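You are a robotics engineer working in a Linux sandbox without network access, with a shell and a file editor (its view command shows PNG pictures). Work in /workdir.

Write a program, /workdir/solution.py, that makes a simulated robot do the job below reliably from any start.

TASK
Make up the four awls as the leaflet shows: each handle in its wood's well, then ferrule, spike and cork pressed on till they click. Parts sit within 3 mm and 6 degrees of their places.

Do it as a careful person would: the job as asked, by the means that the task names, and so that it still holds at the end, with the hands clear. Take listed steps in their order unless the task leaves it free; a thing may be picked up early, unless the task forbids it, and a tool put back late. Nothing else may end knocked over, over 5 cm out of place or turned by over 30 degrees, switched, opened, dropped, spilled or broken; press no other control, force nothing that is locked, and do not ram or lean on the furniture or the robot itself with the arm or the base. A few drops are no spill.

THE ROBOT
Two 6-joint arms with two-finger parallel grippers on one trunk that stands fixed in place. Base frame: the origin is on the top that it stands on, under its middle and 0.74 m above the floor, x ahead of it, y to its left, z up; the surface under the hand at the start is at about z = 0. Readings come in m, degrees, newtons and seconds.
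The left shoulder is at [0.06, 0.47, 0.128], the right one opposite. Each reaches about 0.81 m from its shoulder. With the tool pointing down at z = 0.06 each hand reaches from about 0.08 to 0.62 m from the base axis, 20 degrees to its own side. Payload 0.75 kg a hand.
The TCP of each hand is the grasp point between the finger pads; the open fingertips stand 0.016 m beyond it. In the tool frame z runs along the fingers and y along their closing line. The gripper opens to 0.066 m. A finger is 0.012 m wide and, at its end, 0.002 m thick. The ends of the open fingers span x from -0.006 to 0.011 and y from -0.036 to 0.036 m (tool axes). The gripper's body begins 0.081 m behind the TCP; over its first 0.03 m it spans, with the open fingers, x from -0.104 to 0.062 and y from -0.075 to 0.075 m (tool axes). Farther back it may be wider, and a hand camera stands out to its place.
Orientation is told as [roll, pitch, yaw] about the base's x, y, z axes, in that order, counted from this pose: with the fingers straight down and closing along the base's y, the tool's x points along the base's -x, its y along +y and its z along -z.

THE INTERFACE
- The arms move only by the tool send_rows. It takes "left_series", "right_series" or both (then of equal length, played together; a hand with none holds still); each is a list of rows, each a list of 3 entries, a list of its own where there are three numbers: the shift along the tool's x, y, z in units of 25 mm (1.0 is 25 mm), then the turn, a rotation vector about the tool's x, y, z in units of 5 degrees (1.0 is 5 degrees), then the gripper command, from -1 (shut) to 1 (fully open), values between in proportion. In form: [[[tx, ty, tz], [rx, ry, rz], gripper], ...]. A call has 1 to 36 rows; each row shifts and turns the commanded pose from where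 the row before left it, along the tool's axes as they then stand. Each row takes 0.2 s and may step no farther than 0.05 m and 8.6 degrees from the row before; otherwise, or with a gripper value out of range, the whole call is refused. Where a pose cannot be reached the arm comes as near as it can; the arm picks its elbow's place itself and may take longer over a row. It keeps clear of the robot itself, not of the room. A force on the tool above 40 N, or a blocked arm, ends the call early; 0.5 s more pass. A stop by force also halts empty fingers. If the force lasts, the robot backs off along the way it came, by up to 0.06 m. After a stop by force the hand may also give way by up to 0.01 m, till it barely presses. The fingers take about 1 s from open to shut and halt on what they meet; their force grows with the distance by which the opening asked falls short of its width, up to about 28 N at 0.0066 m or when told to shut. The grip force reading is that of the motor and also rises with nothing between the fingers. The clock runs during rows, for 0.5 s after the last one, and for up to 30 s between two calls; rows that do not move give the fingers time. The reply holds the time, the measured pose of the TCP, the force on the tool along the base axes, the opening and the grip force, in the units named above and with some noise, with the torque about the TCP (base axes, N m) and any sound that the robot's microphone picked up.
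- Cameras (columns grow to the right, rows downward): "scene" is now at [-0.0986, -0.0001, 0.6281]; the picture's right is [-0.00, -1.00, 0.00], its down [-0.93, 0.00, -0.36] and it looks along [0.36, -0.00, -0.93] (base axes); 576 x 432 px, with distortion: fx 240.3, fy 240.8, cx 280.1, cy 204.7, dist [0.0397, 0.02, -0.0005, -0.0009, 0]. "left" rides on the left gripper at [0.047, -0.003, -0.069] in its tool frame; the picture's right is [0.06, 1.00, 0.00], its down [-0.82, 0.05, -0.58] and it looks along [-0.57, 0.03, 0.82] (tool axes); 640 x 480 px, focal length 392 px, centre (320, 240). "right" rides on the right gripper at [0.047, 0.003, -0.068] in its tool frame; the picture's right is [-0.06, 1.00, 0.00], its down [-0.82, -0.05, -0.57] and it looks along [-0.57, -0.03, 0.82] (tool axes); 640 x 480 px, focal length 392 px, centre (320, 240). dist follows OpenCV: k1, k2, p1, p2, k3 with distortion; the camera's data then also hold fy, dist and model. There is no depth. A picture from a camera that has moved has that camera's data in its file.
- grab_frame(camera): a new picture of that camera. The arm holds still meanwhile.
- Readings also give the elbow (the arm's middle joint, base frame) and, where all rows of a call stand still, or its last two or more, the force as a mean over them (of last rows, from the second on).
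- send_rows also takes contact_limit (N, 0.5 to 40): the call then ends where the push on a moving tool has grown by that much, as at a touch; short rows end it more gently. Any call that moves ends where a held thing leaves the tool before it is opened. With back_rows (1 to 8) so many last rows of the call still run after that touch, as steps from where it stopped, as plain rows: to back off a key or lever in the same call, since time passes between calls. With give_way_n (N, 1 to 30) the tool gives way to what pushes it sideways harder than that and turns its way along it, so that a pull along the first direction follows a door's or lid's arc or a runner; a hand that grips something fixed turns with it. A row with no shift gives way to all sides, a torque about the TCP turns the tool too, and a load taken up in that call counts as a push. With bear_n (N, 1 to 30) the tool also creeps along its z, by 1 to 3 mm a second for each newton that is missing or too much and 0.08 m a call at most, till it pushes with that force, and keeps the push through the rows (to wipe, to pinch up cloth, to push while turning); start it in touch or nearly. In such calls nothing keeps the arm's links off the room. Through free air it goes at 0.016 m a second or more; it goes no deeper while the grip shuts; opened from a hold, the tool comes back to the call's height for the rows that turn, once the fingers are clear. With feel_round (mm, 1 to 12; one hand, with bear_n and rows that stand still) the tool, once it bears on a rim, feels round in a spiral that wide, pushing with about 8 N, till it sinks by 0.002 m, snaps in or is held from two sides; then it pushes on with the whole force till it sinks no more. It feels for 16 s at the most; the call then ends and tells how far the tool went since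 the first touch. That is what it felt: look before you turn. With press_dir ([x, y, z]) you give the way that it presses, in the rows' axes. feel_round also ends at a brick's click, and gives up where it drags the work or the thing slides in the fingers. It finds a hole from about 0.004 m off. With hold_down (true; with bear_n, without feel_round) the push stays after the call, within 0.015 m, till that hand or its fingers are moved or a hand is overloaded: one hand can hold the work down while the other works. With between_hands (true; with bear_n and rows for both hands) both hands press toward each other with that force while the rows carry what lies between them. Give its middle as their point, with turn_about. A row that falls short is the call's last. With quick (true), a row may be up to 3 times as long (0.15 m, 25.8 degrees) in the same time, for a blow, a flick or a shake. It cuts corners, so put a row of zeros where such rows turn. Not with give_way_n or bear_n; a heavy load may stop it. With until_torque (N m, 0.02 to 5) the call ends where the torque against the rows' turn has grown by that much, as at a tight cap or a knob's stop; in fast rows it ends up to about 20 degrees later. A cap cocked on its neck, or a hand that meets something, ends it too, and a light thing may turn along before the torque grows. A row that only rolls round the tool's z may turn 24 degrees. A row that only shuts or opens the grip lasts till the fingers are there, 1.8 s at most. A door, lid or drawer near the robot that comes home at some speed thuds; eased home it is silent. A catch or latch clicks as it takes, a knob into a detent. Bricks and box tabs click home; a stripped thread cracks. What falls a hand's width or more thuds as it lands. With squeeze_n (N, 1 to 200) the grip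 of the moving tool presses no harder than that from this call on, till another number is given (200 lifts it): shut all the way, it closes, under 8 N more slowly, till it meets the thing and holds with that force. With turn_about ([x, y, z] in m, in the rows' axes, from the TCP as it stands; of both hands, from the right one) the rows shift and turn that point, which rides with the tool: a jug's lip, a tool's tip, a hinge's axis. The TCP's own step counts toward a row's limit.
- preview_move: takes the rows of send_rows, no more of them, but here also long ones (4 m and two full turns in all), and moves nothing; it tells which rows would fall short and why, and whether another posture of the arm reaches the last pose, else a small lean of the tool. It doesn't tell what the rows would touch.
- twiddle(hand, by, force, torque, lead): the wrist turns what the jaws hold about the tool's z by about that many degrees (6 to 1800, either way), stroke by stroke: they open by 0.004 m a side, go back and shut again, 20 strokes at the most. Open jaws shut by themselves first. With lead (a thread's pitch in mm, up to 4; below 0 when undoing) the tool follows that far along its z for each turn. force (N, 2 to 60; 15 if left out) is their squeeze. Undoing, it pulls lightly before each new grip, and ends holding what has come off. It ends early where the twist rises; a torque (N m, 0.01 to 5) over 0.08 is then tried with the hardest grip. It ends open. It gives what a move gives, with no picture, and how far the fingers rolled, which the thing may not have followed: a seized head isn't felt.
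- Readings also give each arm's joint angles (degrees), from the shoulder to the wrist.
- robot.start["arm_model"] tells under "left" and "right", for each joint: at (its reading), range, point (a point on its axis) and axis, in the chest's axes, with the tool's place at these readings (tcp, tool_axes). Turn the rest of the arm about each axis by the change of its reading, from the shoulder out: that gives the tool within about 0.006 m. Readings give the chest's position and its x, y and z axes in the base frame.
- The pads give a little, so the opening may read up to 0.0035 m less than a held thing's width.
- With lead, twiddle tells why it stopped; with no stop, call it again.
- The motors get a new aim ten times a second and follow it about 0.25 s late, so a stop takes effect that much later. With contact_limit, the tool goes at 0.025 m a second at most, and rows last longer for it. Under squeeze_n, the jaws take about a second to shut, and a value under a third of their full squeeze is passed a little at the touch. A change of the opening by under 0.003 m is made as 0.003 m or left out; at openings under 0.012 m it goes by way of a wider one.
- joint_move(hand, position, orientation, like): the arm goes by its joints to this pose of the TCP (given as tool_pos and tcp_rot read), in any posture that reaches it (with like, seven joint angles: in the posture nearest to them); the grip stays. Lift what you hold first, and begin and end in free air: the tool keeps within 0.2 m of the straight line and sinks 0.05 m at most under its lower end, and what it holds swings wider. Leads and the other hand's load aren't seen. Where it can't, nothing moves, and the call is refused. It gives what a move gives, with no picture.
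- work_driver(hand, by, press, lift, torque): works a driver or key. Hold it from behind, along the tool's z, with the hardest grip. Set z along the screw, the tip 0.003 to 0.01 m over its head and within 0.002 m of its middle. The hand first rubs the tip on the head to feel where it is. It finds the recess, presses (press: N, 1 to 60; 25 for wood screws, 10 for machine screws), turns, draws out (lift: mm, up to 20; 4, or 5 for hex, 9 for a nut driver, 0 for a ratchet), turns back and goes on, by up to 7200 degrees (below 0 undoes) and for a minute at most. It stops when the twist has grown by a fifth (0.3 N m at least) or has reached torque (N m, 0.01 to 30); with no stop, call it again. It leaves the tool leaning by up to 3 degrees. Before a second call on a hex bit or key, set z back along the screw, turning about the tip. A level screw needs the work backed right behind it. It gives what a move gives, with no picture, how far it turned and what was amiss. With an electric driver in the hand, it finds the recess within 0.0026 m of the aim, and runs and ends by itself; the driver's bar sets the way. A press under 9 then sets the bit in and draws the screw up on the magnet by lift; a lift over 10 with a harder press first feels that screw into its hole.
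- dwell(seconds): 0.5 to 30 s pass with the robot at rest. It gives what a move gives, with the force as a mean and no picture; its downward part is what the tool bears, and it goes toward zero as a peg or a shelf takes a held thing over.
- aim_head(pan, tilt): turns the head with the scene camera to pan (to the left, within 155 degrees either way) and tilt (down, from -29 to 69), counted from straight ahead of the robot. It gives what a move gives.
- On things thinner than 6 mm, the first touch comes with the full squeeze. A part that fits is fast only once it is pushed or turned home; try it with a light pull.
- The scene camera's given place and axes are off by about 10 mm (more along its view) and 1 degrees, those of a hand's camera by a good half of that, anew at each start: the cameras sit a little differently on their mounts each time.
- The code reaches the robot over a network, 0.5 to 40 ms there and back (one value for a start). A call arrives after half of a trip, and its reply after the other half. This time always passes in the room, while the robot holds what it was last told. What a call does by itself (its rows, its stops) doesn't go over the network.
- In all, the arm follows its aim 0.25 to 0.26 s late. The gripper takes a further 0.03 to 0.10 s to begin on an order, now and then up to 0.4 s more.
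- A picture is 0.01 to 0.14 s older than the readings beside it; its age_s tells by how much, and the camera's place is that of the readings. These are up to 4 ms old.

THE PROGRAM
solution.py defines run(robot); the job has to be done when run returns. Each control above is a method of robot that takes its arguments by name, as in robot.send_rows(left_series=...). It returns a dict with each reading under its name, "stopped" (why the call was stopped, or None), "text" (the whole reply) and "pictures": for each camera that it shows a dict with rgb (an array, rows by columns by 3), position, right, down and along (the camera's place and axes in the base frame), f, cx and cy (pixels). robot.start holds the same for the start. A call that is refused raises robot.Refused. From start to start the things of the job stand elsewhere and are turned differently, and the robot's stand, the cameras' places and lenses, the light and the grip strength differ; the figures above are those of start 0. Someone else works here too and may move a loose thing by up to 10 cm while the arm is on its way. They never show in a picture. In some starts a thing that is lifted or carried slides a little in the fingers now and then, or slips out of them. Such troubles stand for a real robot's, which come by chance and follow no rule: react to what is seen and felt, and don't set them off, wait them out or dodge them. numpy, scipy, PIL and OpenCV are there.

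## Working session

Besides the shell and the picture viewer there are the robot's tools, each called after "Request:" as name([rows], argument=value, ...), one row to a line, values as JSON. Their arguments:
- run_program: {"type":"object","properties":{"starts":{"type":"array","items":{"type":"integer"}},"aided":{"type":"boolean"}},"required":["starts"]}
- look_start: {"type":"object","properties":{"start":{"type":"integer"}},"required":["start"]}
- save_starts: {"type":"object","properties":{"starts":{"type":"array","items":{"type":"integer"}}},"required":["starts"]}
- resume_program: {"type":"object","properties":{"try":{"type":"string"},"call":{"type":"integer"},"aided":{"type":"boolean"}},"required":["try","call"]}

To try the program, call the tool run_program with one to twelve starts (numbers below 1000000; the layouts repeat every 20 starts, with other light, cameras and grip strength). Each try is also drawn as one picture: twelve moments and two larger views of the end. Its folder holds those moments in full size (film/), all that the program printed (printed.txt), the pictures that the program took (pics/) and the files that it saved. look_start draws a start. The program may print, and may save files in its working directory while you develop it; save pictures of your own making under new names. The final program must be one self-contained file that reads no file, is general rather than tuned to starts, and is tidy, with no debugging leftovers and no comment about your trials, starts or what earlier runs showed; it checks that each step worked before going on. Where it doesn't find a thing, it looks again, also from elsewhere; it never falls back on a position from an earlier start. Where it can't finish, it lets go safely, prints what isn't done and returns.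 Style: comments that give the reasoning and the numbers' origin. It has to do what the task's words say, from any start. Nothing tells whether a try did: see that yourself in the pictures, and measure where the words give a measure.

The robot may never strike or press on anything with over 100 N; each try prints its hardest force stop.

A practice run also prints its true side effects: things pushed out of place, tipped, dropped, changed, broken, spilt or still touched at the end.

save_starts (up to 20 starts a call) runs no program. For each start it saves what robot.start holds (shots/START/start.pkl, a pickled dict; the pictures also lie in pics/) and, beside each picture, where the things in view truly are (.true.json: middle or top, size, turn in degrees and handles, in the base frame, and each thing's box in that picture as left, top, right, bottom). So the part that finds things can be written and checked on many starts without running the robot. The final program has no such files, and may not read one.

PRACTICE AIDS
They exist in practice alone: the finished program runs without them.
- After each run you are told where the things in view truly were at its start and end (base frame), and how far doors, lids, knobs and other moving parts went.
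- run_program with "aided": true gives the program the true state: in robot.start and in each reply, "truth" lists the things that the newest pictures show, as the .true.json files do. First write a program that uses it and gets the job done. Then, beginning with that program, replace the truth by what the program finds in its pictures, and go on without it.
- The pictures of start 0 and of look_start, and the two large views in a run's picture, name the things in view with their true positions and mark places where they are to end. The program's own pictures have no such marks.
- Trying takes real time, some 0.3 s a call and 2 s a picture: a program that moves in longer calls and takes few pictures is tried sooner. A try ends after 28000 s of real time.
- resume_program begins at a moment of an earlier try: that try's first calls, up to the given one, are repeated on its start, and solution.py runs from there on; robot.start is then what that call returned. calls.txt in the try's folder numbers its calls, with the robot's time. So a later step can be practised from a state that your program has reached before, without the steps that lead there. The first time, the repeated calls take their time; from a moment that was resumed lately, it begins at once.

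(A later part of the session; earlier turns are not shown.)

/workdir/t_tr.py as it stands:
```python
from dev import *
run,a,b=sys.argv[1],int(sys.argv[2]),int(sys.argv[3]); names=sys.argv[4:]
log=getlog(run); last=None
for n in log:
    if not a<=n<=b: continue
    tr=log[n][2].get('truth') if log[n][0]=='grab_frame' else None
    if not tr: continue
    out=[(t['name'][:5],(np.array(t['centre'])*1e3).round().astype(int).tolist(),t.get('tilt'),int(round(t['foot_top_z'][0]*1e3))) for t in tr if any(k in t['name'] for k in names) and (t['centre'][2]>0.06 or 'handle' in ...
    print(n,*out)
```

```bash
cd /workdir; cat > sb.sh <<'EOF'
#!/bin/bash
for d in "$@"; do echo == $d; grep -E 'SETBACK|TRUTH|Traceback|Not done|All four|spent|Error|REFUSED' runs/$d/printed.txt | cut -c1-150; grep '!!' runs/$d/printed.txt | grep -v 'snap\|left the tool' | cut -c1-200; done
EOF
cat > dips.py <<'EOF'
import sys,re
for d in sys.argv[1:]:
    print('==',d); out=''
    for l in open('runs/%s/printed.txt'%d):
        w=l.replace('[',' ').replace(']',' ').split()
        if len(w)>2 and w[1]=='plan': out+='\n%s %s %s %s:'%(w[0],w[2][:5],w[6][0],w[8])
        if len(w)>2 and w[1]=='dipped' and w[2]!='seen': out+=' {%s|%s %s %s}'%(w[2],w[4],w[5],w[6])
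        if len(w)>2 and w[1]=='SETBACK': out+=' X'
    print('\n'.join(x[:210] for x in out.split('\n') if 'handl' not in x or x.count('{')!=1))
EOF
chmod +x sb.sh; ./sb.sh 035_start8 035_start10 035_start16 035_start3; python dips.py 035_start8 035_start10 035_start16 035_start3
```

```text
== 035_start8
[402] TRUTH unmodelled drilled spike block [ 404.0 -208.0   14.0] 0
[574] TRUTH unmodelled drilled spike block [ 407.0 -209.0   14.0] 0
[730] SETBACK the cork was not seen
[730] TRUTH unmodelled cork guard [256.0 248.0   8.0] 91
[747] SETBACK the cork did not click
[752] SETBACK the cork was not seen
[757] SETBACK the cork was not seen
[776] SETBACK the cork did not click
[781] SETBACK the cork was not seen
[786] SETBACK the cork was not seen
[803] SETBACK the cork did not click
[820] SETBACK the cork did not click
Traceback (most recent call last):
Traceback (most recent call last):
spent 1125 of 1262 s, cpu 119, calls 820, t 1528
== 035_start10
[230] SETBACK the ferrule was not seen
[230] TRUTH unmodelled brass ferrule [ 346.0 -103.0    7.0] 0
[267] SETBACK the ferrule did not come to rest in its place
[321] SETBACK the ferrule would not go in
[359] SETBACK the ferrule did not click
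[566] SETBACK the spike was not seen
[571] SETBACK the spike was not seen
[576] SETBACK the spike was not seen
[576] TRUTH unmodelled steel spike [323.0 130.0 114.0] 7
[660] TRUTH unmodelled steel spike [322.0 132.0 115.0] 8
[682] SETBACK the spike would not go in
[743] SETBACK the spike did not come to rest in its place
Traceback (most recent call last):
Traceback (most recent call last):
spent 1044 of 1173 s, cpu 113, calls 743, t 1292
== 035_start16
[88] TRUTH unmodelled drilled spike block [ 320.0 -233.0   14.0] 0
[708] TRUTH unmodelled drilled spike block [ 321.0 -236.0   14.0] 0
All four awls are made up.
spent 1155 of 1317 s, cpu 142, calls 825, t 1557
== 035_start3
[327] SETBACK stopped in row 4 (right hand): the force on the tool passed its limit at 40 N (the readings are from after the stop); the commanded pose
[601] SETBACK the cork was not seen
[606] SETBACK the cork was not seen
[611] SETBACK the cork was not seen
[611] TRUTH unmodelled cork guard [275.0 133.0 155.0] 6
[747] SETBACK the cork did not come to rest in its place
[768] SETBACK the cork was not seen
[768] TRUTH unmodelled cork guard [231.0 285.0   8.0] 91
[773] SETBACK the cork was not seen
[778] SETBACK the cork was not seen
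[910] TRUTH unmodelled cork guard [274.0 130.0 155.0] 4
[913] TRUTH unmodelled cork guard [275.0 128.0 154.0] 2
[924] TRUTH unmodelled cork guard [275.0 124.0 155.0] 2
[931] TRUTH unmodelled cork guard [274.0 127.0 154.0] 3
[933] TRUTH unmodelled cork guard [274.0 124.0 155.0] 2
[944] TRUTH unmodelled cork guard [268.0 124.0 154.0] 1
[959] SETBACK the cork would not go in
Traceback (most recent call last):
Traceback (most recent call last):
spent 1362 of 1551 s, cpu 162, calls 959, t 1773
[327] !! stopped in row 4 (right hand): the force on the tool passed its limit at 40 N (the readings are from after the stop); the commanded pose is now the measured one None
== 035_start8

165 handl l 5: {0|0.2 0.3 -3.5} {0|0.1 0.7 -8.3}
197 ferru l 5: {0|0.3 0.2 -7.9}
242 ferru l 5: {0|1.2 -0.3 -8.2}
284 ferru l 20: {0|0.5 -0.1 -7.0}
332 ferru l -30: {0|0.3 0.9 -7.2}
377 cork l -70:
398 cork r 125:
424 spike l 40: {0|2.9 -3.7 2.2} {0|-0.1 -0.5 -8.4}
483 spike r 30: {0|0.5 1.1 -6.2}
527 spike r 15: {0|0.4 -0.4 -7.9}
570 spike r 5: {0|-0.3 0.2 -6.4}
609 cork r -45: {0|1.5 1.3 -8.3}
653 cork l -45: {0|1.6 -0.4 -7.5}
694 cork r 55: {0|0.2 2.2 -6.4} X X X X X X X X X
== 035_start10

182 ferru l 0: {0|-0.2 -0.3 -9.8}
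224 ferru r 5: X
236 ferru r 5: {0|1.0 1.4 0.0} {0|0.5 0.7 -7.8} X {0|0.7 2.0 -0.8} {0|1.4 1.7 -0.6} {1.50|1.0 1.8 -0.2} {-1.50|1.3 2.1 0.0} {3|1.1 2.4 0.3} {-3|0.6 2.8 0.3} X {0|-0.1 0.6 -6.1} X
382 ferru l 5: {0|0.1 -0.1 -8.6}
423 ferru l 5: {0|-0.1 -0.4 -9.0}
465 spike l 30: {0|2.5 -3.3 0.8} {0|2.6 -4.1 0.8} {1.50|1.9 -3.2 0.5} {-1.50|0.3 -1.2 -7.3}
536 spike r 30: {0|1.1 1.1 -3.8} X X X
620 spike r 30: {0|1.1 2.3 1.6} {0|1.0 1.8 3.4} {1.50|1.8 2.6 3.8} {-1.50|1.6 2.4 3.4} {3|1.2 1.2 2.8} {-3|1.7 2.7 3.0} X {0|0.7 2.3 1.3} {0|1.1 1.9 1.2} {1.50|0.4 2.7 1.4} {-1.50|1.0 2.6 1.4} {3|0.5 2.5 1.1} {
== 035_start16

111 handl l 0: {0|0.4 0.9 -4.0} {0|-0.7 0.9 -8.1}
190 ferru l -5: {0|-0.1 1.0 -7.6}
229 ferru l 10: {0|0.2 0.5 -7.1}
271 ferru r 0: {0|-0.1 -0.9 -4.8}
315 ferru l 15: {0|0.7 0.4 -7.0}
354 cork l -150:
367 cork l -150:
380 cork l 95:
402 cork l -150:
416 spike r 40: {0|1.3 2.3 2.0} {0|0.7 -0.2 -5.1}
466 spike r 25: {0|0.3 -0.6 -6.1}
507 spike r 10: {0|0.8 -0.8 -1.5} {0|1.5 0.3 0.3} {1.50|1.2 0.7 0.3} {-1.50|0.6 -0.5 -4.4}
563 spike r 0: {0|0.4 -0.5 -0.3} {0|0.4 -0.8 -0.9} {1.50|0.7 -0.1 -1.3} {-1.50|0.5 -0.7 -5.7}
620 cork l -45: {0|0.6 -0.1 -7.8}
661 cork r -45: {0|1.2 -0.3 -6.1}
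704 cork r -60: {0|0.2 -0.3 -7.9}
745 cork l -95:
765 cork l 50: {0|1.5 0.3 -8.1}
== 035_start3

171 ferru l 0: {0|-0.0 1.2 -9.1}
213 ferru l 5: {0|-0.5 1.3 -8.0}
252 ferru r 20: {0|1.2 2.1 0.2} {0|0.8 1.5 0.3} {1.50|0.7 2.0 0.4} {-1.50|0.3 0.5 -7.2} X
348 ferru l -30: {0|-0.6 0.3 -7.1}
388 spike l 35: {0|-0.3 0.3 -9.0}
427 spike r 25: {0|1.1 1.3 -6.7}
468 spike r 15: {0|-0.0 -0.2 -7.7}
507 spike r 0: {0|1.6 1.6 -0.2} {0|0.9 0.8 -1.6} {1.50|0.6 0.9 -0.1} {-1.50|0.5 0.0 -4.9}
562 cork r -40: {0|0.9 1.3 -8.0} X X X
654 cork r 65: {0|1.5 1.4 -8.7}
698 cork r -95:
718 cork r 55: {0|1.5 1.1 -7.3} X {0|1.2 1.4 -7.4} X X X
823 cork r -60: {0|0.9 0.1 -7.9}
867 cork l -75:
890 cork l -55: {0|1.0 -4.6 8.4} {0|1.5 -4.9 8.0} {1.50|0.9 -4.7 7.1} {-1.50|0.4 -5.0 6.9} {3|1.3 -4.7 6.8} {-3|1.3 -5.1 6.5} X
```

```bash
cd /workdir && cat > lg.sh <<'EOF'
#!/bin/bash
awk -F'[][]' "\$2>=$2 && \$2<=$3" runs/$1/printed.txt | grep -v "${4:- slid \|look \|approach}" | cut -c1-140
EOF
chmod +x lg.sh; ./lg.sh 035_start8 700 731; python t_tr.py 035_start8 690 731 blackwood boxwood cork | cut -c1-230
```

```text
[700] see cork 1.00
[701] trim [ 2.1 -1.0 -0.3]
[702] trim [ 0.3 -1.3 -0.5]
[704] grip cork 14.70
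[707] held 0.96 [-0.3  0.2  0.6 -0.0 -0.0 -0.0]
[707] stop True [321.0 183.7 143.2] [ 0.0 -0.0  1.0] 3.31 q [ 71.2  50.8  47.3 -19.3  27.8  21.3]
[710] base None [  0.0  96.0 -22.2] [0.0 0.0]
[710] held searched 0.59 0.88
[710] held 0.88 [ 0.0 -0.0 -1.6  0.2 -0.2 -0.0]
[712] base 0.07 [  0.0  96.0 -22.2] [0.0 0.0]
[712] held 0.87 [-0.4 -0.5 -0.1  0.1  0.1  0.0]
[712] line up [ 0.5 -3.1 -1.8] axis [-0.2 -0.6]
[714] base 0.07 [  0.0  96.0 -22.2] [0.0 0.0]
[714] held 0.85 [-0.0 -0.1 -0.0  0.0 -0.0  0.0]
[714] line up [-0.4 -2.7 -1.4] axis [-0.5 -0.2]
[716] base 0.00 [  0.0  96.0 -22.2] [0.0 0.0]
[716] held 0.84 [-0.0 -0.1 -0.0 -0.0 -0.1 -0.0]
[717] trimmed [1.5 1.2 3.7]
[718] dipped 0 0.00 [ 0.2  2.2 -6.4] [-1.1, -4.3, -1.0]
[719] held 0.88 [-0.1 -0.0 -0.0  0.0  0.0 -0.0]
[719] dipped seen [ 0.1  2.5 -6.2]
[720] lowered [0.7 4.1 0.9] [-1.7, -4.8, -2.1]
[721] tried [ 0.7  5.9 -3.7] [1.7, 3.9, 0.2]
[722] tried [ 0.8  7.7 -7.9] [-1.4, -4.6, -1.7]
[725] press plan left 0.25 0.00
[725] press plan right 2.22 50.00
[730] base 0.50 part 0.25 [  0.0   0.0 133.0] [0.0 0.0]
[730] see cork 0.25
[730] SETBACK the cork was not seen
[730] TRUTH unmodelled cork guard [256.0 248.0   8.0] 91
698 ('black', [320, 185, 51], 5, 10) ('boxwo', [318, 122, 50], 0, 10) ('cork ', [318, 58, 153], 0, 141) ('cork ', [318, -6, 153], 0, 141)
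700 ('black', [320, 185, 51], 5, 10) ('boxwo', [318, 122, 50], 0, 10) ('cork ', [318, 58, 153], 0, 141) ('cork ', [318, -6, 153], 0, 141)
707 ('black', [320, 185, 51], 5, 10) ('boxwo', [318, 122, 50], 0, 10) ('cork ', [318, 58, 153], 0, 141) ('cork ', [318, -6, 153], 0, 141)
710 ('black', [320, 185, 51], 5, 10) ('boxwo', [318, 122, 50], 0, 10) ('cork ', [318, 58, 153], 0, 141) ('cork ', [308, 166, 225], 3, 213) ('cork ', [318, -6, 153], 0, 141)
712 ('black', [320, 185, 51], 5, 10) ('boxwo', [318, 122, 50], 0, 10) ('cork ', [318, 58, 153], 0, 141) ('cork ', [316, 189, 178], 2, 166) ('cork ', [318, -6, 153], 0, 141)
714 ('black', [320, 185, 51], 5, 10) ('boxwo', [318, 122, 50], 0, 10) ('cork ', [318, 58, 153], 0, 141) ('cork ', [317, 188, 177], 2, 165) ('cork ', [318, -6, 153], 0, 141)
716 ('black', [320, 185, 51], 5, 10) ('boxwo', [318, 122, 50], 0, 10) ('cork ', [318, 58, 153], 0, 141) ('cork ', [317, 187, 174], 2, 161) ('cork ', [318, -6, 153], 0, 141)
719 ('black', [320, 185, 51], 5, 10) ('boxwo', [318, 122, 50], 0, 10) ('cork ', [318, 58, 153], 0, 141) ('cork ', [317, 188, 165], 1, 153) ('cork ', [318, -6, 153], 0, 141)
730 ('black', [320, 185, 51], 5, 10) ('boxwo', [318, 122, 50], 0, 10) ('cork ', [318, 58, 153], 0, 141) ('cork ', [318, -6, 153], 0, 141)
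```

```bash
cd /workdir && ls && wc -l src/*.py && cat mk.sh e5.py && cat src/d_arm.py
```

```text
__pycache__
allT.pkl
an.py
calfits.pkl
cmpf.py
dev.py
devhook.py
dips.py
e1.py
e2.py
e3.py
e4.py
e5.py
e6.py
e7.py
e8.py
e9.py
ed.py
fing.pkl
heard.py
lg.sh
lint.py
map.py
mk.sh
montage.py
old
p1.py
p10.py
p11.py
p2.py
p3.py
p4.py
p5.py
p6.py
p7.py
p8.py
p9.py
pics
plot.py
pv.py
pz.py
rackfit.pkl
racks.pkl
runs
sb.sh
sheet.py
shots
solution.py
src
start0
t_blk.py
t_c16.py
t_cmd.py
t_colour.py
t_det.py
t_h.py
t_j.py
t_j2.py
t_j3.py
t_j4.py
t_j5.py
t_label.py
t_p2.py
t_p3.py
t_palm.py
t_plan.py
t_rel.py
t_surv.py
t_tilt.py
t_time.py
t_tr.py
t_x.py
top0.py
top1.py
v
vis0.py
   102 src/a_geom.py
    41 src/b_chain.py
   417 src/c_vision.py
   261 src/d_arm.py
   129 src/e_room.py
   272 src/f_find.py
   316 src/g_bench.py
   246 src/h_plan.py
   310 src/i_job.py
  2094 total
#!/bin/bash
cd /workdir && cat src/[a-i]_*.py devhook.py ${1:-e5.py} > solution.py && python -m py_compile solution.py
def run(robot):
    dev_run(robot, lambda job: job.run())


# ---------------------------------------------------------------- calibration and arm motion

class Calibration:
    """A Kalman filter for what the readings get wrong. Per arm it holds an offset for each joint and
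    a small twist of the tool, and then the place and turn of the rack, which is screwed down and so
    serves as the target in every picture that shows it."""

    # The hand is said to be 2 to 6 degrees off; most of that is in the wrist.
    ARM_DOUBT = np.r_[np.radians([1.2, 0.5, 0.6, 3, 2.5, 2.5]), [0.5 * MM] * 3, [0.35 * DEG] * 3]
    RACK_DOUBT = np.r_[0.02, 0.02, 0.2 * MM, 2 * DEG]
    # What constant offsets leave unexplained in a single posture.
    POSTURE_DOUBT = np.r_[[0.4 * MM] * 3, [0.12 * DEG] * 3]

    def __init__(self):
        self.x = np.r_[np.zeros(26), RACK_HEIGHT, 0]
        self.P = np.diag(np.r_[self.ARM_DOUBT, self.ARM_DOUBT, self.RACK_DOUBT] ** 2)
        self.rack = Body(RACK, np.eye(4))

    def place_rack(self, T):
        self.x[[24, 25, 27]] = *T[:2, 3], azimuth_of(T[:3, 0])
        self.rack.T = pose(self.x[24:27], about(Z, self.x[27]))

    def fix_rack(self):
        """From here on the rack defines the frame, so that what has been found stays where it is."""
        self.P -= self.P[:, 24:] @ np.linalg.solve(self.P[24:, 24:], self.P[24:])

    def update(self, arm, picture, blockers):
        """Fits the rack in a hand's picture and corrects the hand's pose by it. Tells whether the rack was seen."""
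        rack, hand = self.rack.T, arm.hand.T
        arm_to_rack = carry(rack[:3, 3] - hand[:3, 3])
        H = np.zeros((6, 28))
        H[:3, 24:27], H[5, 27] = np.eye(3), 1
        H[:, arm.slot] = -arm_to_rack @ np.c_[arm.chain.jacobian(arm.q + arm.errors[:6], hand[:3, 3]), np.kron(np.eye(2), hand[:3, :3])]
        S = H @ self.P @ H.T + arm_to_rack @ np.diag(self.POSTURE_DOUBT ** 2) @ arm_to_rack.T
        seen, reaches = Body(RACK, rack), (7, 5, 3, 2, 2)
        if np.sqrt(S.diagonal()[:3].max()) > 2 * MM:
            ray = unit(rack[:3, 3] - picture.eye)
            guesses = [nudged(rack, np.r_[ray * depth * MM, 0, 0, yaw * DEG]) for depth in (-15, 0, 15) for yaw in (-4, 0, 4)]
            seen.T, reaches = picture.search(seen, blockers, 70, guesses, blur=4)[1], (14, 10) + reaches
        [quality], C = fit([(picture, seen)], [(seen, rack, np.linalg.inv(S))], blockers, reaches)
        if quality.share < 0.75 or quality.count < 75:
            return False
        K = self.P @ H.T @ np.linalg.inv(S)
        self.x += K @ twist_to(rack, seen.T)
        self.P -= K @ (S - C) @ K.T
        self.rack.T = pose(self.x[24:27], about(Z, self.x[27]))
        # What remains belongs to this posture: the hand takes it up until it next travels.
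        arm.correct(self.rack.T @ inverse(seen.T) @ hand)
        return True


class Arm:
    """One arm. Angles (q) are as the motors read them; poses are where the hand truly is."""

    # The wrist keeps 22 degrees from its singularity. Beyond 76 degrees toward the other shoulder
    # the upper arm meets the trunk, and with the elbow bent by less than 26 the height is unsteady.
    LOW, HIGH = np.radians([[-75.5, -50, 26, -165, 22, -165], [100, 70, 148, 165, 120, 165]])
    # The joints are springs (N m per radian) that sag under the arm's weight (N at the elbow, the wrist and
    # 0.1 m beyond it) and stick until the command leads them by an angle, plus a share of their sag.
    # These figures are a least-squares fit to small moves in many postures.
    STIFFNESS, WEIGHTS = np.array([43, 265, 227, 78, 37, 10.4]), (10.5, 4.3, 3.2)
    STICKING, SHARE = np.radians([0.095, 0.58, 0.42, 0.064, 0.106, 0.2]), np.array([0, 0.405, 0, 0.2, 0.2, 0])
    WIDEST = 0.066

    def __init__(self, robot, side, calibration):
        self.robot, self.side, self.calibration = robot, side, calibration
        self.outward = 1 if side == "left" else -1
        self.slot = slice(0, 12) if side == "left" else slice(12, 24)
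        self.chain = Chain(robot.start["arm_model"][side], np.array(robot.start["chest position"]))
        self.hand, self.local, self.corrected, self.held = Body(None, np.eye(4)), np.eye(4), False, None
        self.sighted = set()  # the awls that it has seen in this posture
        self.grip, self.clicks = 1.0, 0
        # The tool's readings are off by a steady twist of about a millimetre. The sums are for its least-squares
        # estimate, and begin with the weight of a guess of zero.
        self.bias, self.sums = np.zeros(6), np.c_[0.05 * np.eye(3), np.zeros((3, 2))]
        self.take(robot.start)
        self.aim, self.sent = self.chain.forward(self.q), self.q
        self.first = self.read, camera_pose(robot.start["pictures"][side])
        self.camera = Body(None, self.mount, self.hand)

    # ---- where it is

    @property
    def errors(self):
        return self.calibration.x[self.slot]

    @property
    def mount(self):
        """The camera's pose on the tool, as the robot tells it."""
        return inverse(nudged(self.first[0], -self.bias)) @ self.first[1]

    @property
    def tool(self):
        return pose(self.errors[6:9], turn(self.errors[9:])) @ self.local

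    def pose_at(self, q):
        return self.chain.forward(q + self.errors[:6]) @ self.tool

    def solve(self, T):
        return self.chain.solve(T @ inverse(self.tool)) - self.errors[:6]

    def spare(self, q):
        """How far the angles are inside their limits; below zero, they are outside."""
        q = q * [self.outward, 1, 1, 1, 1, 1]
        return np.minimum(q - self.LOW, self.HIGH - q)

    def correct(self, T):
        """Takes T as the hand's true pose in this posture; None goes back to the calibration."""
        self.local, self.corrected, self.sighted = np.eye(4), T is not None, set()
        if self.corrected:
            self.local = inverse(self.pose_at(self.q)) @ T
        self.hand.T = self.pose_at(self.q)

    def take(self, reply):
        R = Rotation.from_euler("xyz", reply[self.side + "_tcp_rot"], degrees=True).as_matrix() @ attitude(0, 0)
        self.read, self.angles = pose(reply[self.side + "_tool_pos"], R), reply[self.side + "_joint angles"]
        self.q = self.chain.solve(nudged(self.read, -self.bias))
        self.opening = reply[self.side + "_opening"]
        self.clicks += "snap" in str(reply.get("heard"))
        self.hand.T, self.hand.shape = self.pose_at(self.q), finger_shape(self.opening)

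    def picture(self):
        """Takes a picture. The camera's place is free of the readings' bias, which thus shows as the hand turns."""
        reply = self.robot.grab_frame(camera=self.side)
        shot = reply["pictures"][self.side]
        self.clicks += "snap" in str(reply.get("heard"))
        turned = np.eye(3) - self.read[:3, :3] @ self.first[0][:3, :3].T
        miss = twist_to(camera_pose(shot) @ inverse(self.first[1]) @ self.first[0], self.read)
        self.sums += turned.T @ np.c_[turned, miss[:3], miss[3:]]
        self.bias = np.linalg.solve(self.sums[:, :3], self.sums[:, 3:]).T.ravel()
        self.q = self.chain.solve(camera_pose(shot) @ inverse(self.mount))  # the joints creep between calls
        self.hand.T = self.pose_at(self.q)
        return Picture(shot, self.camera)

    def find_fingers(self, picture):
        """Shifts the camera on its mount until the fingers are where the picture shows them."""
        fingers = Body(self.hand.shape, self.hand.T)
        self.camera.T = self.mount
        ray = unit(fingers.T[:3, 3] - picture.eye)
        seen = picture.search(fingers, [], 110, [shifted(fingers.T, ray * k * MM) for k in range(-30, 31, 2)], blur=3)[1]
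        self.camera.world = self.hand.T @ inverse(seen) @ self.camera.world
        [quality], _ = fit([(picture, self.hand)], [(self.camera, self.hand.T @ self.mount, spread(6, 0.4))], [], (8, 5, 3, 2, 2))
        return quality.share > 0.8

    # ---- how it moves

    def send(self, commands, **options):
        """One row for each set of commanded angles. A stop or a row that falls short is a setback."""
        for first in range(0, len(commands), 36):
            rows, aim = [], self.aim
            for T in self.chain.forward(np.array(commands[first:first + 36])):
                step = (twist_to(aim, T).reshape(2, 3) @ aim[:3, :3] / [[0.025], [5 * DEG]]).round(7)
                rows.append([*step.tolist(), self.grip])
                aim = T
            reply = self.robot.send_rows(**{self.side + "_series": rows}, **options)
            self.take(reply)
            if reply["stopped"] or "out of reach" in reply["text"]:
                self.aim, self.sent = self.chain.forward(self.q), self.q
                raise Setback(reply["stopped"] or "a pose was out of reach")
            self.aim = aim
        self.sent = commands[-1]

    def band(self, q):
        """The middle and half the width of the band of commands within which the joints stay at these angles."""
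        frames, elbow, wrist = self.chain.frames(q)
        loads = zip(self.WEIGHTS, (elbow, wrist, wrist + 0.1 * frames[5][:, 2]), (2, 3, 6))
        sag = sum(weight * self.chain.jacobian(q, place)[2] * (np.arange(6) < bearers) for weight, place, bearers in loads) / self.STIFFNESS
        return q + sag, self.STICKING + self.SHARE * np.abs(sag)

    def follow(self, path, fine=False):
        """Goes through these angles. Each joint's command keeps to the band's edge while the joint moves, and
        for two more rows as it lags. Then it returns to the middle, where the joint does not creep on."""
        path = np.array([self.q, *path] + [path[-1]] * 3)
        steps = np.diff(path, axis=0)
        moving = np.sign(steps) * (np.abs(steps) > 0.004 * DEG)
        way = moving.copy()
        for lag in (1, 2):
            way[lag:] = np.where(way[lag:], way[lag:], moving[:-lag])
        middle, half = np.swapaxes([self.band(q) for q in path[1:]], 0, 1)
        commands = middle + way * half
        if fine:  # the robot ignores steps of about a millimetre, unless the tool also turns a little
            commands[-3::-2, 5] -= 1 * DEG
        self.send(commands)

    def swing(self, corners):
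        """Straight lines in joint space, in rows of at most 30 mm and 6 degrees, halting at each corner."""
        path = []
        for a, b in zip([self.q, *corners], corners):
            T = self.chain.forward(np.linspace(a, b, 21))
            steps = np.array([length(twist_to(A, B).reshape(2, 3)) for A, B in zip(T, T[1:])])
            rows = int(20 * (steps / [0.03, 6 * DEG]).max()) + 2
            path += [*np.linspace(a, b, rows + 1)[1:], b]
        self.follow(path[:-1])

    def slide(self, goal, step=0.008):
        """A straight line to a pose, or by a shift."""
        begin = self.hand.T
        twist = np.r_[goal, 0, 0, 0] if np.ndim(goal) == 1 else twist_to(begin, goal)
        rows = int(max(length(twist[:3]) / step, length(twist[3:]) / (4 * DEG))) + 2
        path = self.solve(np.array([nudged(begin, twist * k / rows) for k in range(1, rows + 1)]))
        if self.spare(path[-1]).min() < min(-8 * DEG, self.spare(self.q).min() - 2 * DEG):
            raise Setback("a pose was beyond the joints' limits")
        before = self.q  #D
        self.follow(path, fine=True)
        note('slid', twist_to(self.chain.forward(path[-1]), self.chain.forward(self.q)) * TW, (self.q - path[-1]) / DEG * 10, (path[-1] - before) / DEG)  #D

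    def trim(self, point, goal, beyond=0.0):
        """Takes a point that rides with the hand to a goal nearby, and on downward by beyond. The wrist's first two
        joints line it up, then the shoulder moves alone: these have little play, and friction holds the others."""
        J = self.chain.jacobian(self.q + self.errors[:6], point)[:3]
        wrist, shoulder = np.zeros((2, 6))
        shoulder[1], *wrist[3:5] = np.linalg.solve(J[:, [1, 3, 4]], goal - point)
        shoulder[1] -= beyond / J[2, 1]
        shares = np.linspace(0, 1, 3 + int(length(J @ shoulder) / 0.003))[:, None]
        self.follow([self.q + wrist / 2, self.q + wrist, *(self.q + wrist + shoulder * shares)], fine=True)

    def lift(self, point, height):
        """Raises or lowers a point that rides with the hand by the shoulder alone."""
        self.trim(point, point, -height)

    def press(self, point, force, depth):
        """Pushes down with a point that rides with the hand, 3 N more at each step. Sideways drift is steered against. It ends
        at a click, after sinking by depth, or on sliding off. Tells whether it was borne up to the full force instead."""
        clicks, hold, grip = self.clicks, self.hand.T, apply(inverse(self.hand.T), point)
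        rock = np.r_[np.zeros(5), 1.5 * DEG]  # makes the robot take small steps, as in follow
        middle, half = self.band(self.q)
        self.sent = middle - half * np.sign(self.chain.jacobian(self.q, point)[2]) * [0, 1, 1, 0, 1, 0]
        for _ in range(round(force / 3)):
            now = apply(self.hand.T, grip)
            J = self.chain.jacobian(self.q + self.errors[:6], now)
            drift = (point - now) * [1, 1, 0]
            drift = np.r_[unit(drift) * max(0, length(drift) - 0.4 * MM), 0.5 * twist_to(self.hand.T, hold)[3:]]
            step = J[:3].T @ (-3 * UP) / self.STIFFNESS + 0.7 * np.linalg.solve(J, drift)
            self.send([self.sent + step / 2 + rock, self.sent + step, self.sent + step + rock, self.sent + step])
            note('press', 3 * (_ + 1), (apply(self.hand.T, grip) - point) / MM, self.robot.last[self.side + '_force'], self.opening, self.clicks > clicks)  #D
            moved = apply(self.hand.T, grip) - point
            borne = self.clicks == clicks and -moved[2] < depth and length(moved[:2]) < 2.5 * MM
            if not borne:
                break
        self.relax()
        return borne

    def relax(self):
        """Takes the push off whatever the hand bears on."""
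        self.send(np.linspace(self.sent, self.band(self.q)[0], 5)[1:])

    def set_opening(self, width, wait=True):
        self.grip = float(np.clip(2 * width / self.WIDEST - 1, -1, 1))
        if wait:
            self.send([self.sent] * 3)

    def get_in_step(self):
        """Rows count from the commanded pose, which is not told and strays over long moves; a joint move sets it to a known one."""
        sent = self.band(self.q)[0]
        aim = self.chain.forward(sent)
        angles = Rotation.from_matrix(aim[:3, :3] @ attitude(0, 0)).as_euler("xyz", degrees=True)
        with suppress(self.robot.Refused):  # then nothing has changed
            self.take(self.robot.joint_move(hand=self.side, position=aim[:3, 3].tolist(), orientation=angles.tolist(), like=self.angles))
            self.sent, self.aim = sent, aim
```

```bash
cd /workdir && cat src/i_job.py
```

```text
# ---------------------------------------------------------------- the job

class Job:
    """Works through the leaflet. Every move is chosen from what the bench holds at that moment, so
    after a setback the work simply goes on from what is seen."""

    def __init__(self, robot):
        self.robot, self.bench = robot, Bench(robot)
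        self.room, self.planner = self.bench.room, Planner(self.bench)
        self.ways, self.deliveries = [], 0  # for the held part: where it may go, and how often that has been tried

    @contextmanager
    def attempt(self, arm, T):
        """A pose stays on the planner's list of failures unless the work at it goes through."""
        self.planner.failed.append((arm, T))
        yield
        self.planner.failed.pop()

    # ---- the hand's moves

    def approach(self, arm, part, T, opening, gap=0.0):
        """Brings the empty hand to a pose at a part, or a gap above it, looking twice on the way."""
        arm.set_opening(opening, wait=False)
        self.room.travel(arm, shifted(T, 0.09 * way_back(T)))
        station = (apply(T, PAD) - part.world[:3, 3]) @ part.world[:3, 2] * UP
        for far in (True, False):
            before = part.world
            self.bench.see(arm, part, far)
            R = rotation_onto(before[:3, 2], part.world[:3, 2]) if not part.upright else np.eye(3)
            moved = pose(apply(part.world, station), R) @ pose(-apply(before, station)) @ T
            note('approach', part.kind.name, far, twist_to(T, moved) * TW)  #D
            if (length(twist_to(T, moved).reshape(2, 3)) > [0.015, 15 * DEG]).any():
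                raise Setback(f"the {part.kind.name} was not where it had been")
            T = off_table(moved, opening)
            if far:
                way = arm.solve(np.array([shifted(T, back * way_back(T)) for back in (0, 0.03, 0.06)]))
                if self.room.clearance(arm, way, opening, self.bench.company(part.parent) + [part], landing=True).min() < -1.5 * MM:
                    raise Setback(f"something stood in the way to the {part.kind.name}")
            arm.slide(shifted(T, 0.03 * way_back(T) if far else gap * UP))
        for _ in range(2):
            pad, goal = apply(arm.hand.T, PAD), apply(T, PAD) + gap * UP
            note('trim', (goal - pad) / MM)  #D
            if length(goal - pad) < 1.2 * MM:  # every move errs by about half of that
                break
            arm.trim(pad, goal)

    def withdraw(self, arm, opening):
        arm.set_opening(opening)
        arm.held = None
        arm.slide(0.06 * way_back(arm.hand.T))

    def take(self, arm, part, T):
        kind, depth = part.kind, self.planner.resting(part).depth
        self.approach(arm, part, T, kind.opening)
        arm.set_opening(0)
        note('grip', kind.name, arm.opening / MM)  #D
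        if not kind.fits(arm.opening):
            self.withdraw(arm, kind.opening)
            raise Setback(f"the fingers missed the {kind.name}")
        # The pads have centred it between them.
        part.attach(arm.hand)
        axis, pad = part.T[:3, 2], apply(part.T, UP * kind.station)
        part.T = pose(pad * [1, 0, 1], rotation_onto(axis, axis * [1, 0, 1])) @ pose(-pad) @ part.T
        part.hold, part.seated, arm.held = part.T, False, part
        arm.slide((depth + HOVER) * UP, step=0.005)
        arm.slide(way_in(arm.hand.T))
        self.bench.see_held(arm, self.bench.look(arm))

    def drag(self, part):
        """Draws a part along the table, where it cannot fall however it sits in the fingers."""
        arm, T, shift = self.planner.choose_drag(part)
        with self.attempt(arm, T):
            self.approach(arm, part, T, DRAG_OPENING)
            arm.set_opening(0)
            note('pinch', arm.opening / MM)  #D
            arm.slide(shift + 2 * MM * UP, step=0.005)
            part.T, part.range = shifted(part.T, shift), 1
            self.withdraw(arm, DRAG_OPENING)
        self.bench.notice(arm, self.bench.look(arm), keen=True)

    def over(self, arm, stop, height):
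        """The tool pose that holds the part in line with its stop, at a height over the mouth."""
        T, axis = arm.held.world, UP if stop.parent else stop.world[:3, 2]
        return pose(stop.mouth + height * UP, rotation_onto(T[:3, 2], axis)) @ pose(-T[:3, 3]) @ arm.hand.T

    def size_up(self, arm, base=None):
        """Looks at the held part, and at the awl or block that it is to go in."""
        picture = self.bench.look(arm)
        if isinstance(base, Part):
            share = self.bench.see_base(arm, picture, base)
            note('base', share, base.T[:3, 3] / MM, base.T[:2, 2] / DEG)  #D
        self.bench.see_held(arm, picture)
        if not arm.held.kind.fits(arm.opening):
            raise Setback(f"the {arm.held.kind.name} was not between the fingers")
        return picture

    def insert(self, arm, stop):
        """Lines the part up and dips it in by the shoulder alone, which presses with some 9 N if it lands
        on the rim. One picture tells least along its line of sight, so further tries go that way."""
        part, further = arm.held, 0
        for offset in (0, 0, 1.5, -1.5, 3, -3):
            picture = self.size_up(arm, stop.parent)
            for _ in range(2):
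                note('line up', (stop.mouth + HOVER * UP - part.world[:3, 3]) / MM, 'axis', part.world[:2, 2] / DEG)  #D
                if length(stop.mouth + HOVER * UP - part.world[:3, 3]) < 3 * MM and angle_between(part.world[:3, 2], UP) < 2 * DEG:
                    break
                arm.slide(self.over(arm, stop, HOVER))
                picture = self.size_up(arm, stop.parent)
            aim = stop.mouth + (further + offset * MM) * unit((part.world[:3, 3] - picture.eye) * [1, 1, 0])
            if length((aim - part.world[:3, 3])[:2]) > 1 * MM:
                arm.trim(part.world[:3, 3], aim + 0.7 * HOVER * UP)
                note('trimmed', (part.world[:3, 3] - aim) / MM)  #D
            arm.trim(part.world[:3, 3], aim, 7 * MM)
            note('dipped', offset, further / MM, (part.world[:3, 3] - aim) / MM, self.robot.last[arm.side + '_force'])  #D
            self.size_up(arm)
            sunk = stop.mouth[2] - part.world[2, 3]
            note('dipped seen', (part.world[:3, 3] - stop.mouth) / MM)  #D
            if sunk > 4 * MM:
                return
            # A foot that seems to be below the rim on which it stands is nearer to the camera than it seems.
            further = np.clip(0.5 * sunk, -1.2 * MM, 1.2 * MM)
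            arm.lift(part.world[:3, 3], HOVER + sunk)
        raise Setback(f"the {part.kind.name} would not go in")

    def lower(self, arm, stop):
        """Lowers the part to where it comes to rest. The catch holds it 1 mm short of home until it is pressed."""
        part = arm.held
        rest = stop.world[2, 3] + (1 * MM if stop.parent and part.kind is not HANDLES else 0)
        for _ in range(4):
            height = part.world[2, 3] - rest
            if height > 1 * MM:
                arm.slide(-min(height, 0.012) * UP, step=0.004)
                note('lowered', (part.world[:3, 3] - stop.world[:3, 3]) / MM, self.robot.last[arm.side + '_force'])  #D
        if part.kind is CORKS and stop.parent:
            # Beside the spike it would have gone down just as easily, but only on the spike is it borne.
            for _ in range(2):
                arm.lift(part.world[:3, 3], -5 * MM)
                note('tried', (part.world[:3, 3] - stop.world[:3, 3]) / MM, self.robot.last[arm.side + '_force'])  #D
        arm.relax()
        if not -6 * MM < part.world[2, 3] - rest < 0.4 * max(stop.depth, 0.01):
            arm.slide((stop.mouth[2] + HOVER - part.world[2, 3]) * UP, step=0.004)
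            raise Setback(f"the {part.kind.name} did not come to rest in its place")

    def deliver(self, arm, stop, T):
        """Takes the held part to a stop and leaves it there."""
        part, kind, clicks = arm.held, arm.held.kind, arm.clicks
        self.room.travel(arm, shifted(T, (stop.depth + HOVER) * UP + way_in(T)))
        hold = part.T
        picture = self.size_up(arm, stop.parent)
        if (length(twist_to(hold, part.T).reshape(2, 3)) > [0.012, 8 * DEG]).any():
            raise Setback(f"the {kind.name} slid in the fingers")
        if not stop.parent:
            self.bench.notice(arm, picture, keen=False)
            if any(length(other.middle - stop.mouth) < 0.025 for other in self.bench.parts):
                raise Setback("the place for setting down was taken")
        arm.slide(self.over(arm, stop, HOVER))
        if stop.parent:
            self.insert(arm, stop)
        else:
            self.size_up(arm)
        self.lower(arm, stop)
        part.parent, part.T, part.range = stop.parent, stop.T, 0.2
        part.clicked = arm.clicks > clicks and bool(self.bench.company(stop.parent))
        part.seated = stop.final or part.clicked
        self.withdraw(arm, kind.opening)

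    def press(self, part):
        """Presses a part that sits on its awl till it clicks."""
        kind = part.kind
        arm, T, point, opening = self.planner.choose_press(part)
        clicks, gap = arm.clicks, 0 if kind is SPIKES else 3 * MM
        with self.attempt(arm, T):
            self.approach(arm, part, T, opening, gap)
            if kind is SPIKES:
                arm.set_opening(0)
                note('grip', kind.name, arm.opening / MM)  #D
            else:
                arm.lift(apply(arm.hand.T, point), -gap - 1 * MM)
            # The stiffest, the ferrule, takes some 23 N. What bears half as much again three times was home already.
            part.presses += arm.clicks == clicks and arm.press(apply(arm.hand.T, point), 36, 7 * MM)
            part.clicked = arm.clicks > clicks or part.presses == 3
            if kind is not SPIKES:
                arm.slide(6 * MM * UP)
            self.withdraw(arm, kind.opening)
            if not part.clicked:
                raise Setback(f"the {kind.name} did not click")

    # ---- the order of things

    def goals(self, kind, parts, early):
        """Where parts may go to stay. Spikes fill the wells from the far end, so that an empty handle
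        nearer to the block can pass them from one arm to the other."""
        if kind is HANDLES:
            return [Stop(kind, self.bench.socket(part), self.bench.rack, True, part.wood) for part in parts]
        handles = self.bench.wanting(SPIKES if early else kind)
        if kind is SPIKES:
            handles = [max(handles, key=lambda handle: length(handle.middle - parts[0].middle))]
        return [Stop(kind, pose(UP * kind.home), handle, True) for handle in handles]

    def put_down(self):
        """Takes a held part to its next stop, or after three failures to any relay, to be gripped anew. Tells whether there was one."""
        for arm in self.bench.arms:
            if arm.held:
                self.deliveries += 1
                stop, T = self.planner.choose_stop(arm, self.ways if self.deliveries <= 3 else [])
                with self.attempt(arm, T):
                    self.deliver(arm, stop, T)
                return True
        return False

    def advance(self, kind, early=False):
        """Does the next thing toward fitting all parts of a kind, or if early toward having them where they
        can be reached later. Tells whether there was any."""
        bench = self.bench
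        if self.put_down():
            return True
        seated = [part for part in bench.of_kind(kind) if part.seated]
        for part in seated:
            if not part.clicked and kind is not HANDLES:
                self.press(part)
                return True

        def spare():
            return [part for part in bench.of_kind(kind) if not part.seated and not any(part.wood == other.wood for other in seated if other.wood)]

        wanted = 4 - len(seated) if kind is HANDLES else len(bench.wanting(SPIKES if early else kind))
        # A part that has just gone missing is sought at once, lest the hand land on it.
        near = bench.last_place.pop(kind, None)
        bench.search(lambda: len(spare()) >= wanted, near, 12 if near is not None else 0)
        if not wanted or not bench.search(spare, near):
            return False
        plan = self.planner.choose_grip(spare(), self.goals(kind, spare(), early), early)
        if plan and plan.arm:
            self.ways, self.deliveries = plan.ways, 0
            with self.attempt(plan.arm, plan.T):
                self.take(plan.arm, plan.part, plan.T)
        elif plan and not plan.part.parent:
            self.drag(plan.part)
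        elif plan:
            raise Setback(f"the {kind.name} was out of reach")
        return bool(plan)

    def inspect(self):
        """Looks once more at each cork that is on, and so at its awl."""
        for cork in [part for part in self.bench.of_kind(CORKS) if part.clicked]:
            arm, T, _, opening = self.planner.choose_press(cork)
            with self.attempt(arm, T):
                self.room.travel(arm, shifted(T, 0.09 * way_back(T)))
                self.bench.see(arm, cork, far=True)

    def recover(self):
        """Finds out whether a held part is still there, and lifts the hands clear."""
        for arm in self.bench.arms:
            try:
                if arm.held:
                    arm.set_opening(0)
                    if not arm.held.kind.fits(arm.opening):
                        self.bench.forget(arm.held)
                        arm.held = None
                elif arm.grip == -1:
                    arm.set_opening(arm.opening + 0.014)
                if arm.hand.T[2, 3] < 0.2:
                    arm.slide(0.04 * UP)
                arm.get_in_step()
            except (Setback, self.robot.Refused) as trouble:
                print("While backing off:", trouble)

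    def persist(self, step, patience):
        """Repeats a step until it has nothing more to do, or has failed too often."""
        while patience:
            try:
                if not step():
                    return True
            except Exception as trouble:  # besides setbacks: a refused call, or a fit with nothing to go on
                print("Setback:", trouble)
                isinstance(trouble, Setback) or traceback.print_exc(file=sys.stdout)  #D
                note('SETBACK', trouble)  #D
                patience -= 1
                self.recover()
        return False

    def survey(self, most):
        self.bench.search(lambda: all(len(self.bench.of_kind(kind)) >= 4 for kind in STEPS), most=most)

    def work(self):
        self.persist(lambda: self.survey(25), 3)
        for kind in STEPS:
            if kind is SPIKES:
                self.persist(lambda: self.survey(25), 3)
                self.persist(lambda: self.advance(CORKS, early=True), 6)
            self.persist(lambda: self.advance(kind), 12)
        self.persist(self.inspect, 4)

    def undone(self):
        done = {(part.parent.wood if part.clicked else part.wood, part.kind)
                for part in self.bench.parts if part.clicked or (part.seated and part.kind is HANDLES)}
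        return [f"the {kind.name} of the {wood.lower()} awl" for kind in STEPS for wood in WOODS if (wood, kind) not in done]

    def run(self):
        if self.persist(self.bench.draw_back, 3) and self.persist(self.bench.prepare, 3):
            self.work()
            if self.undone():
                self.work()
        self.ways = []
        self.persist(self.put_down, 4)
        for arm in self.bench.arms:
            self.persist(lambda: self.room.park(arm), 3)
        print("Not done: " + ", ".join(self.undone()) if self.undone() else "All four awls are made up.")
```

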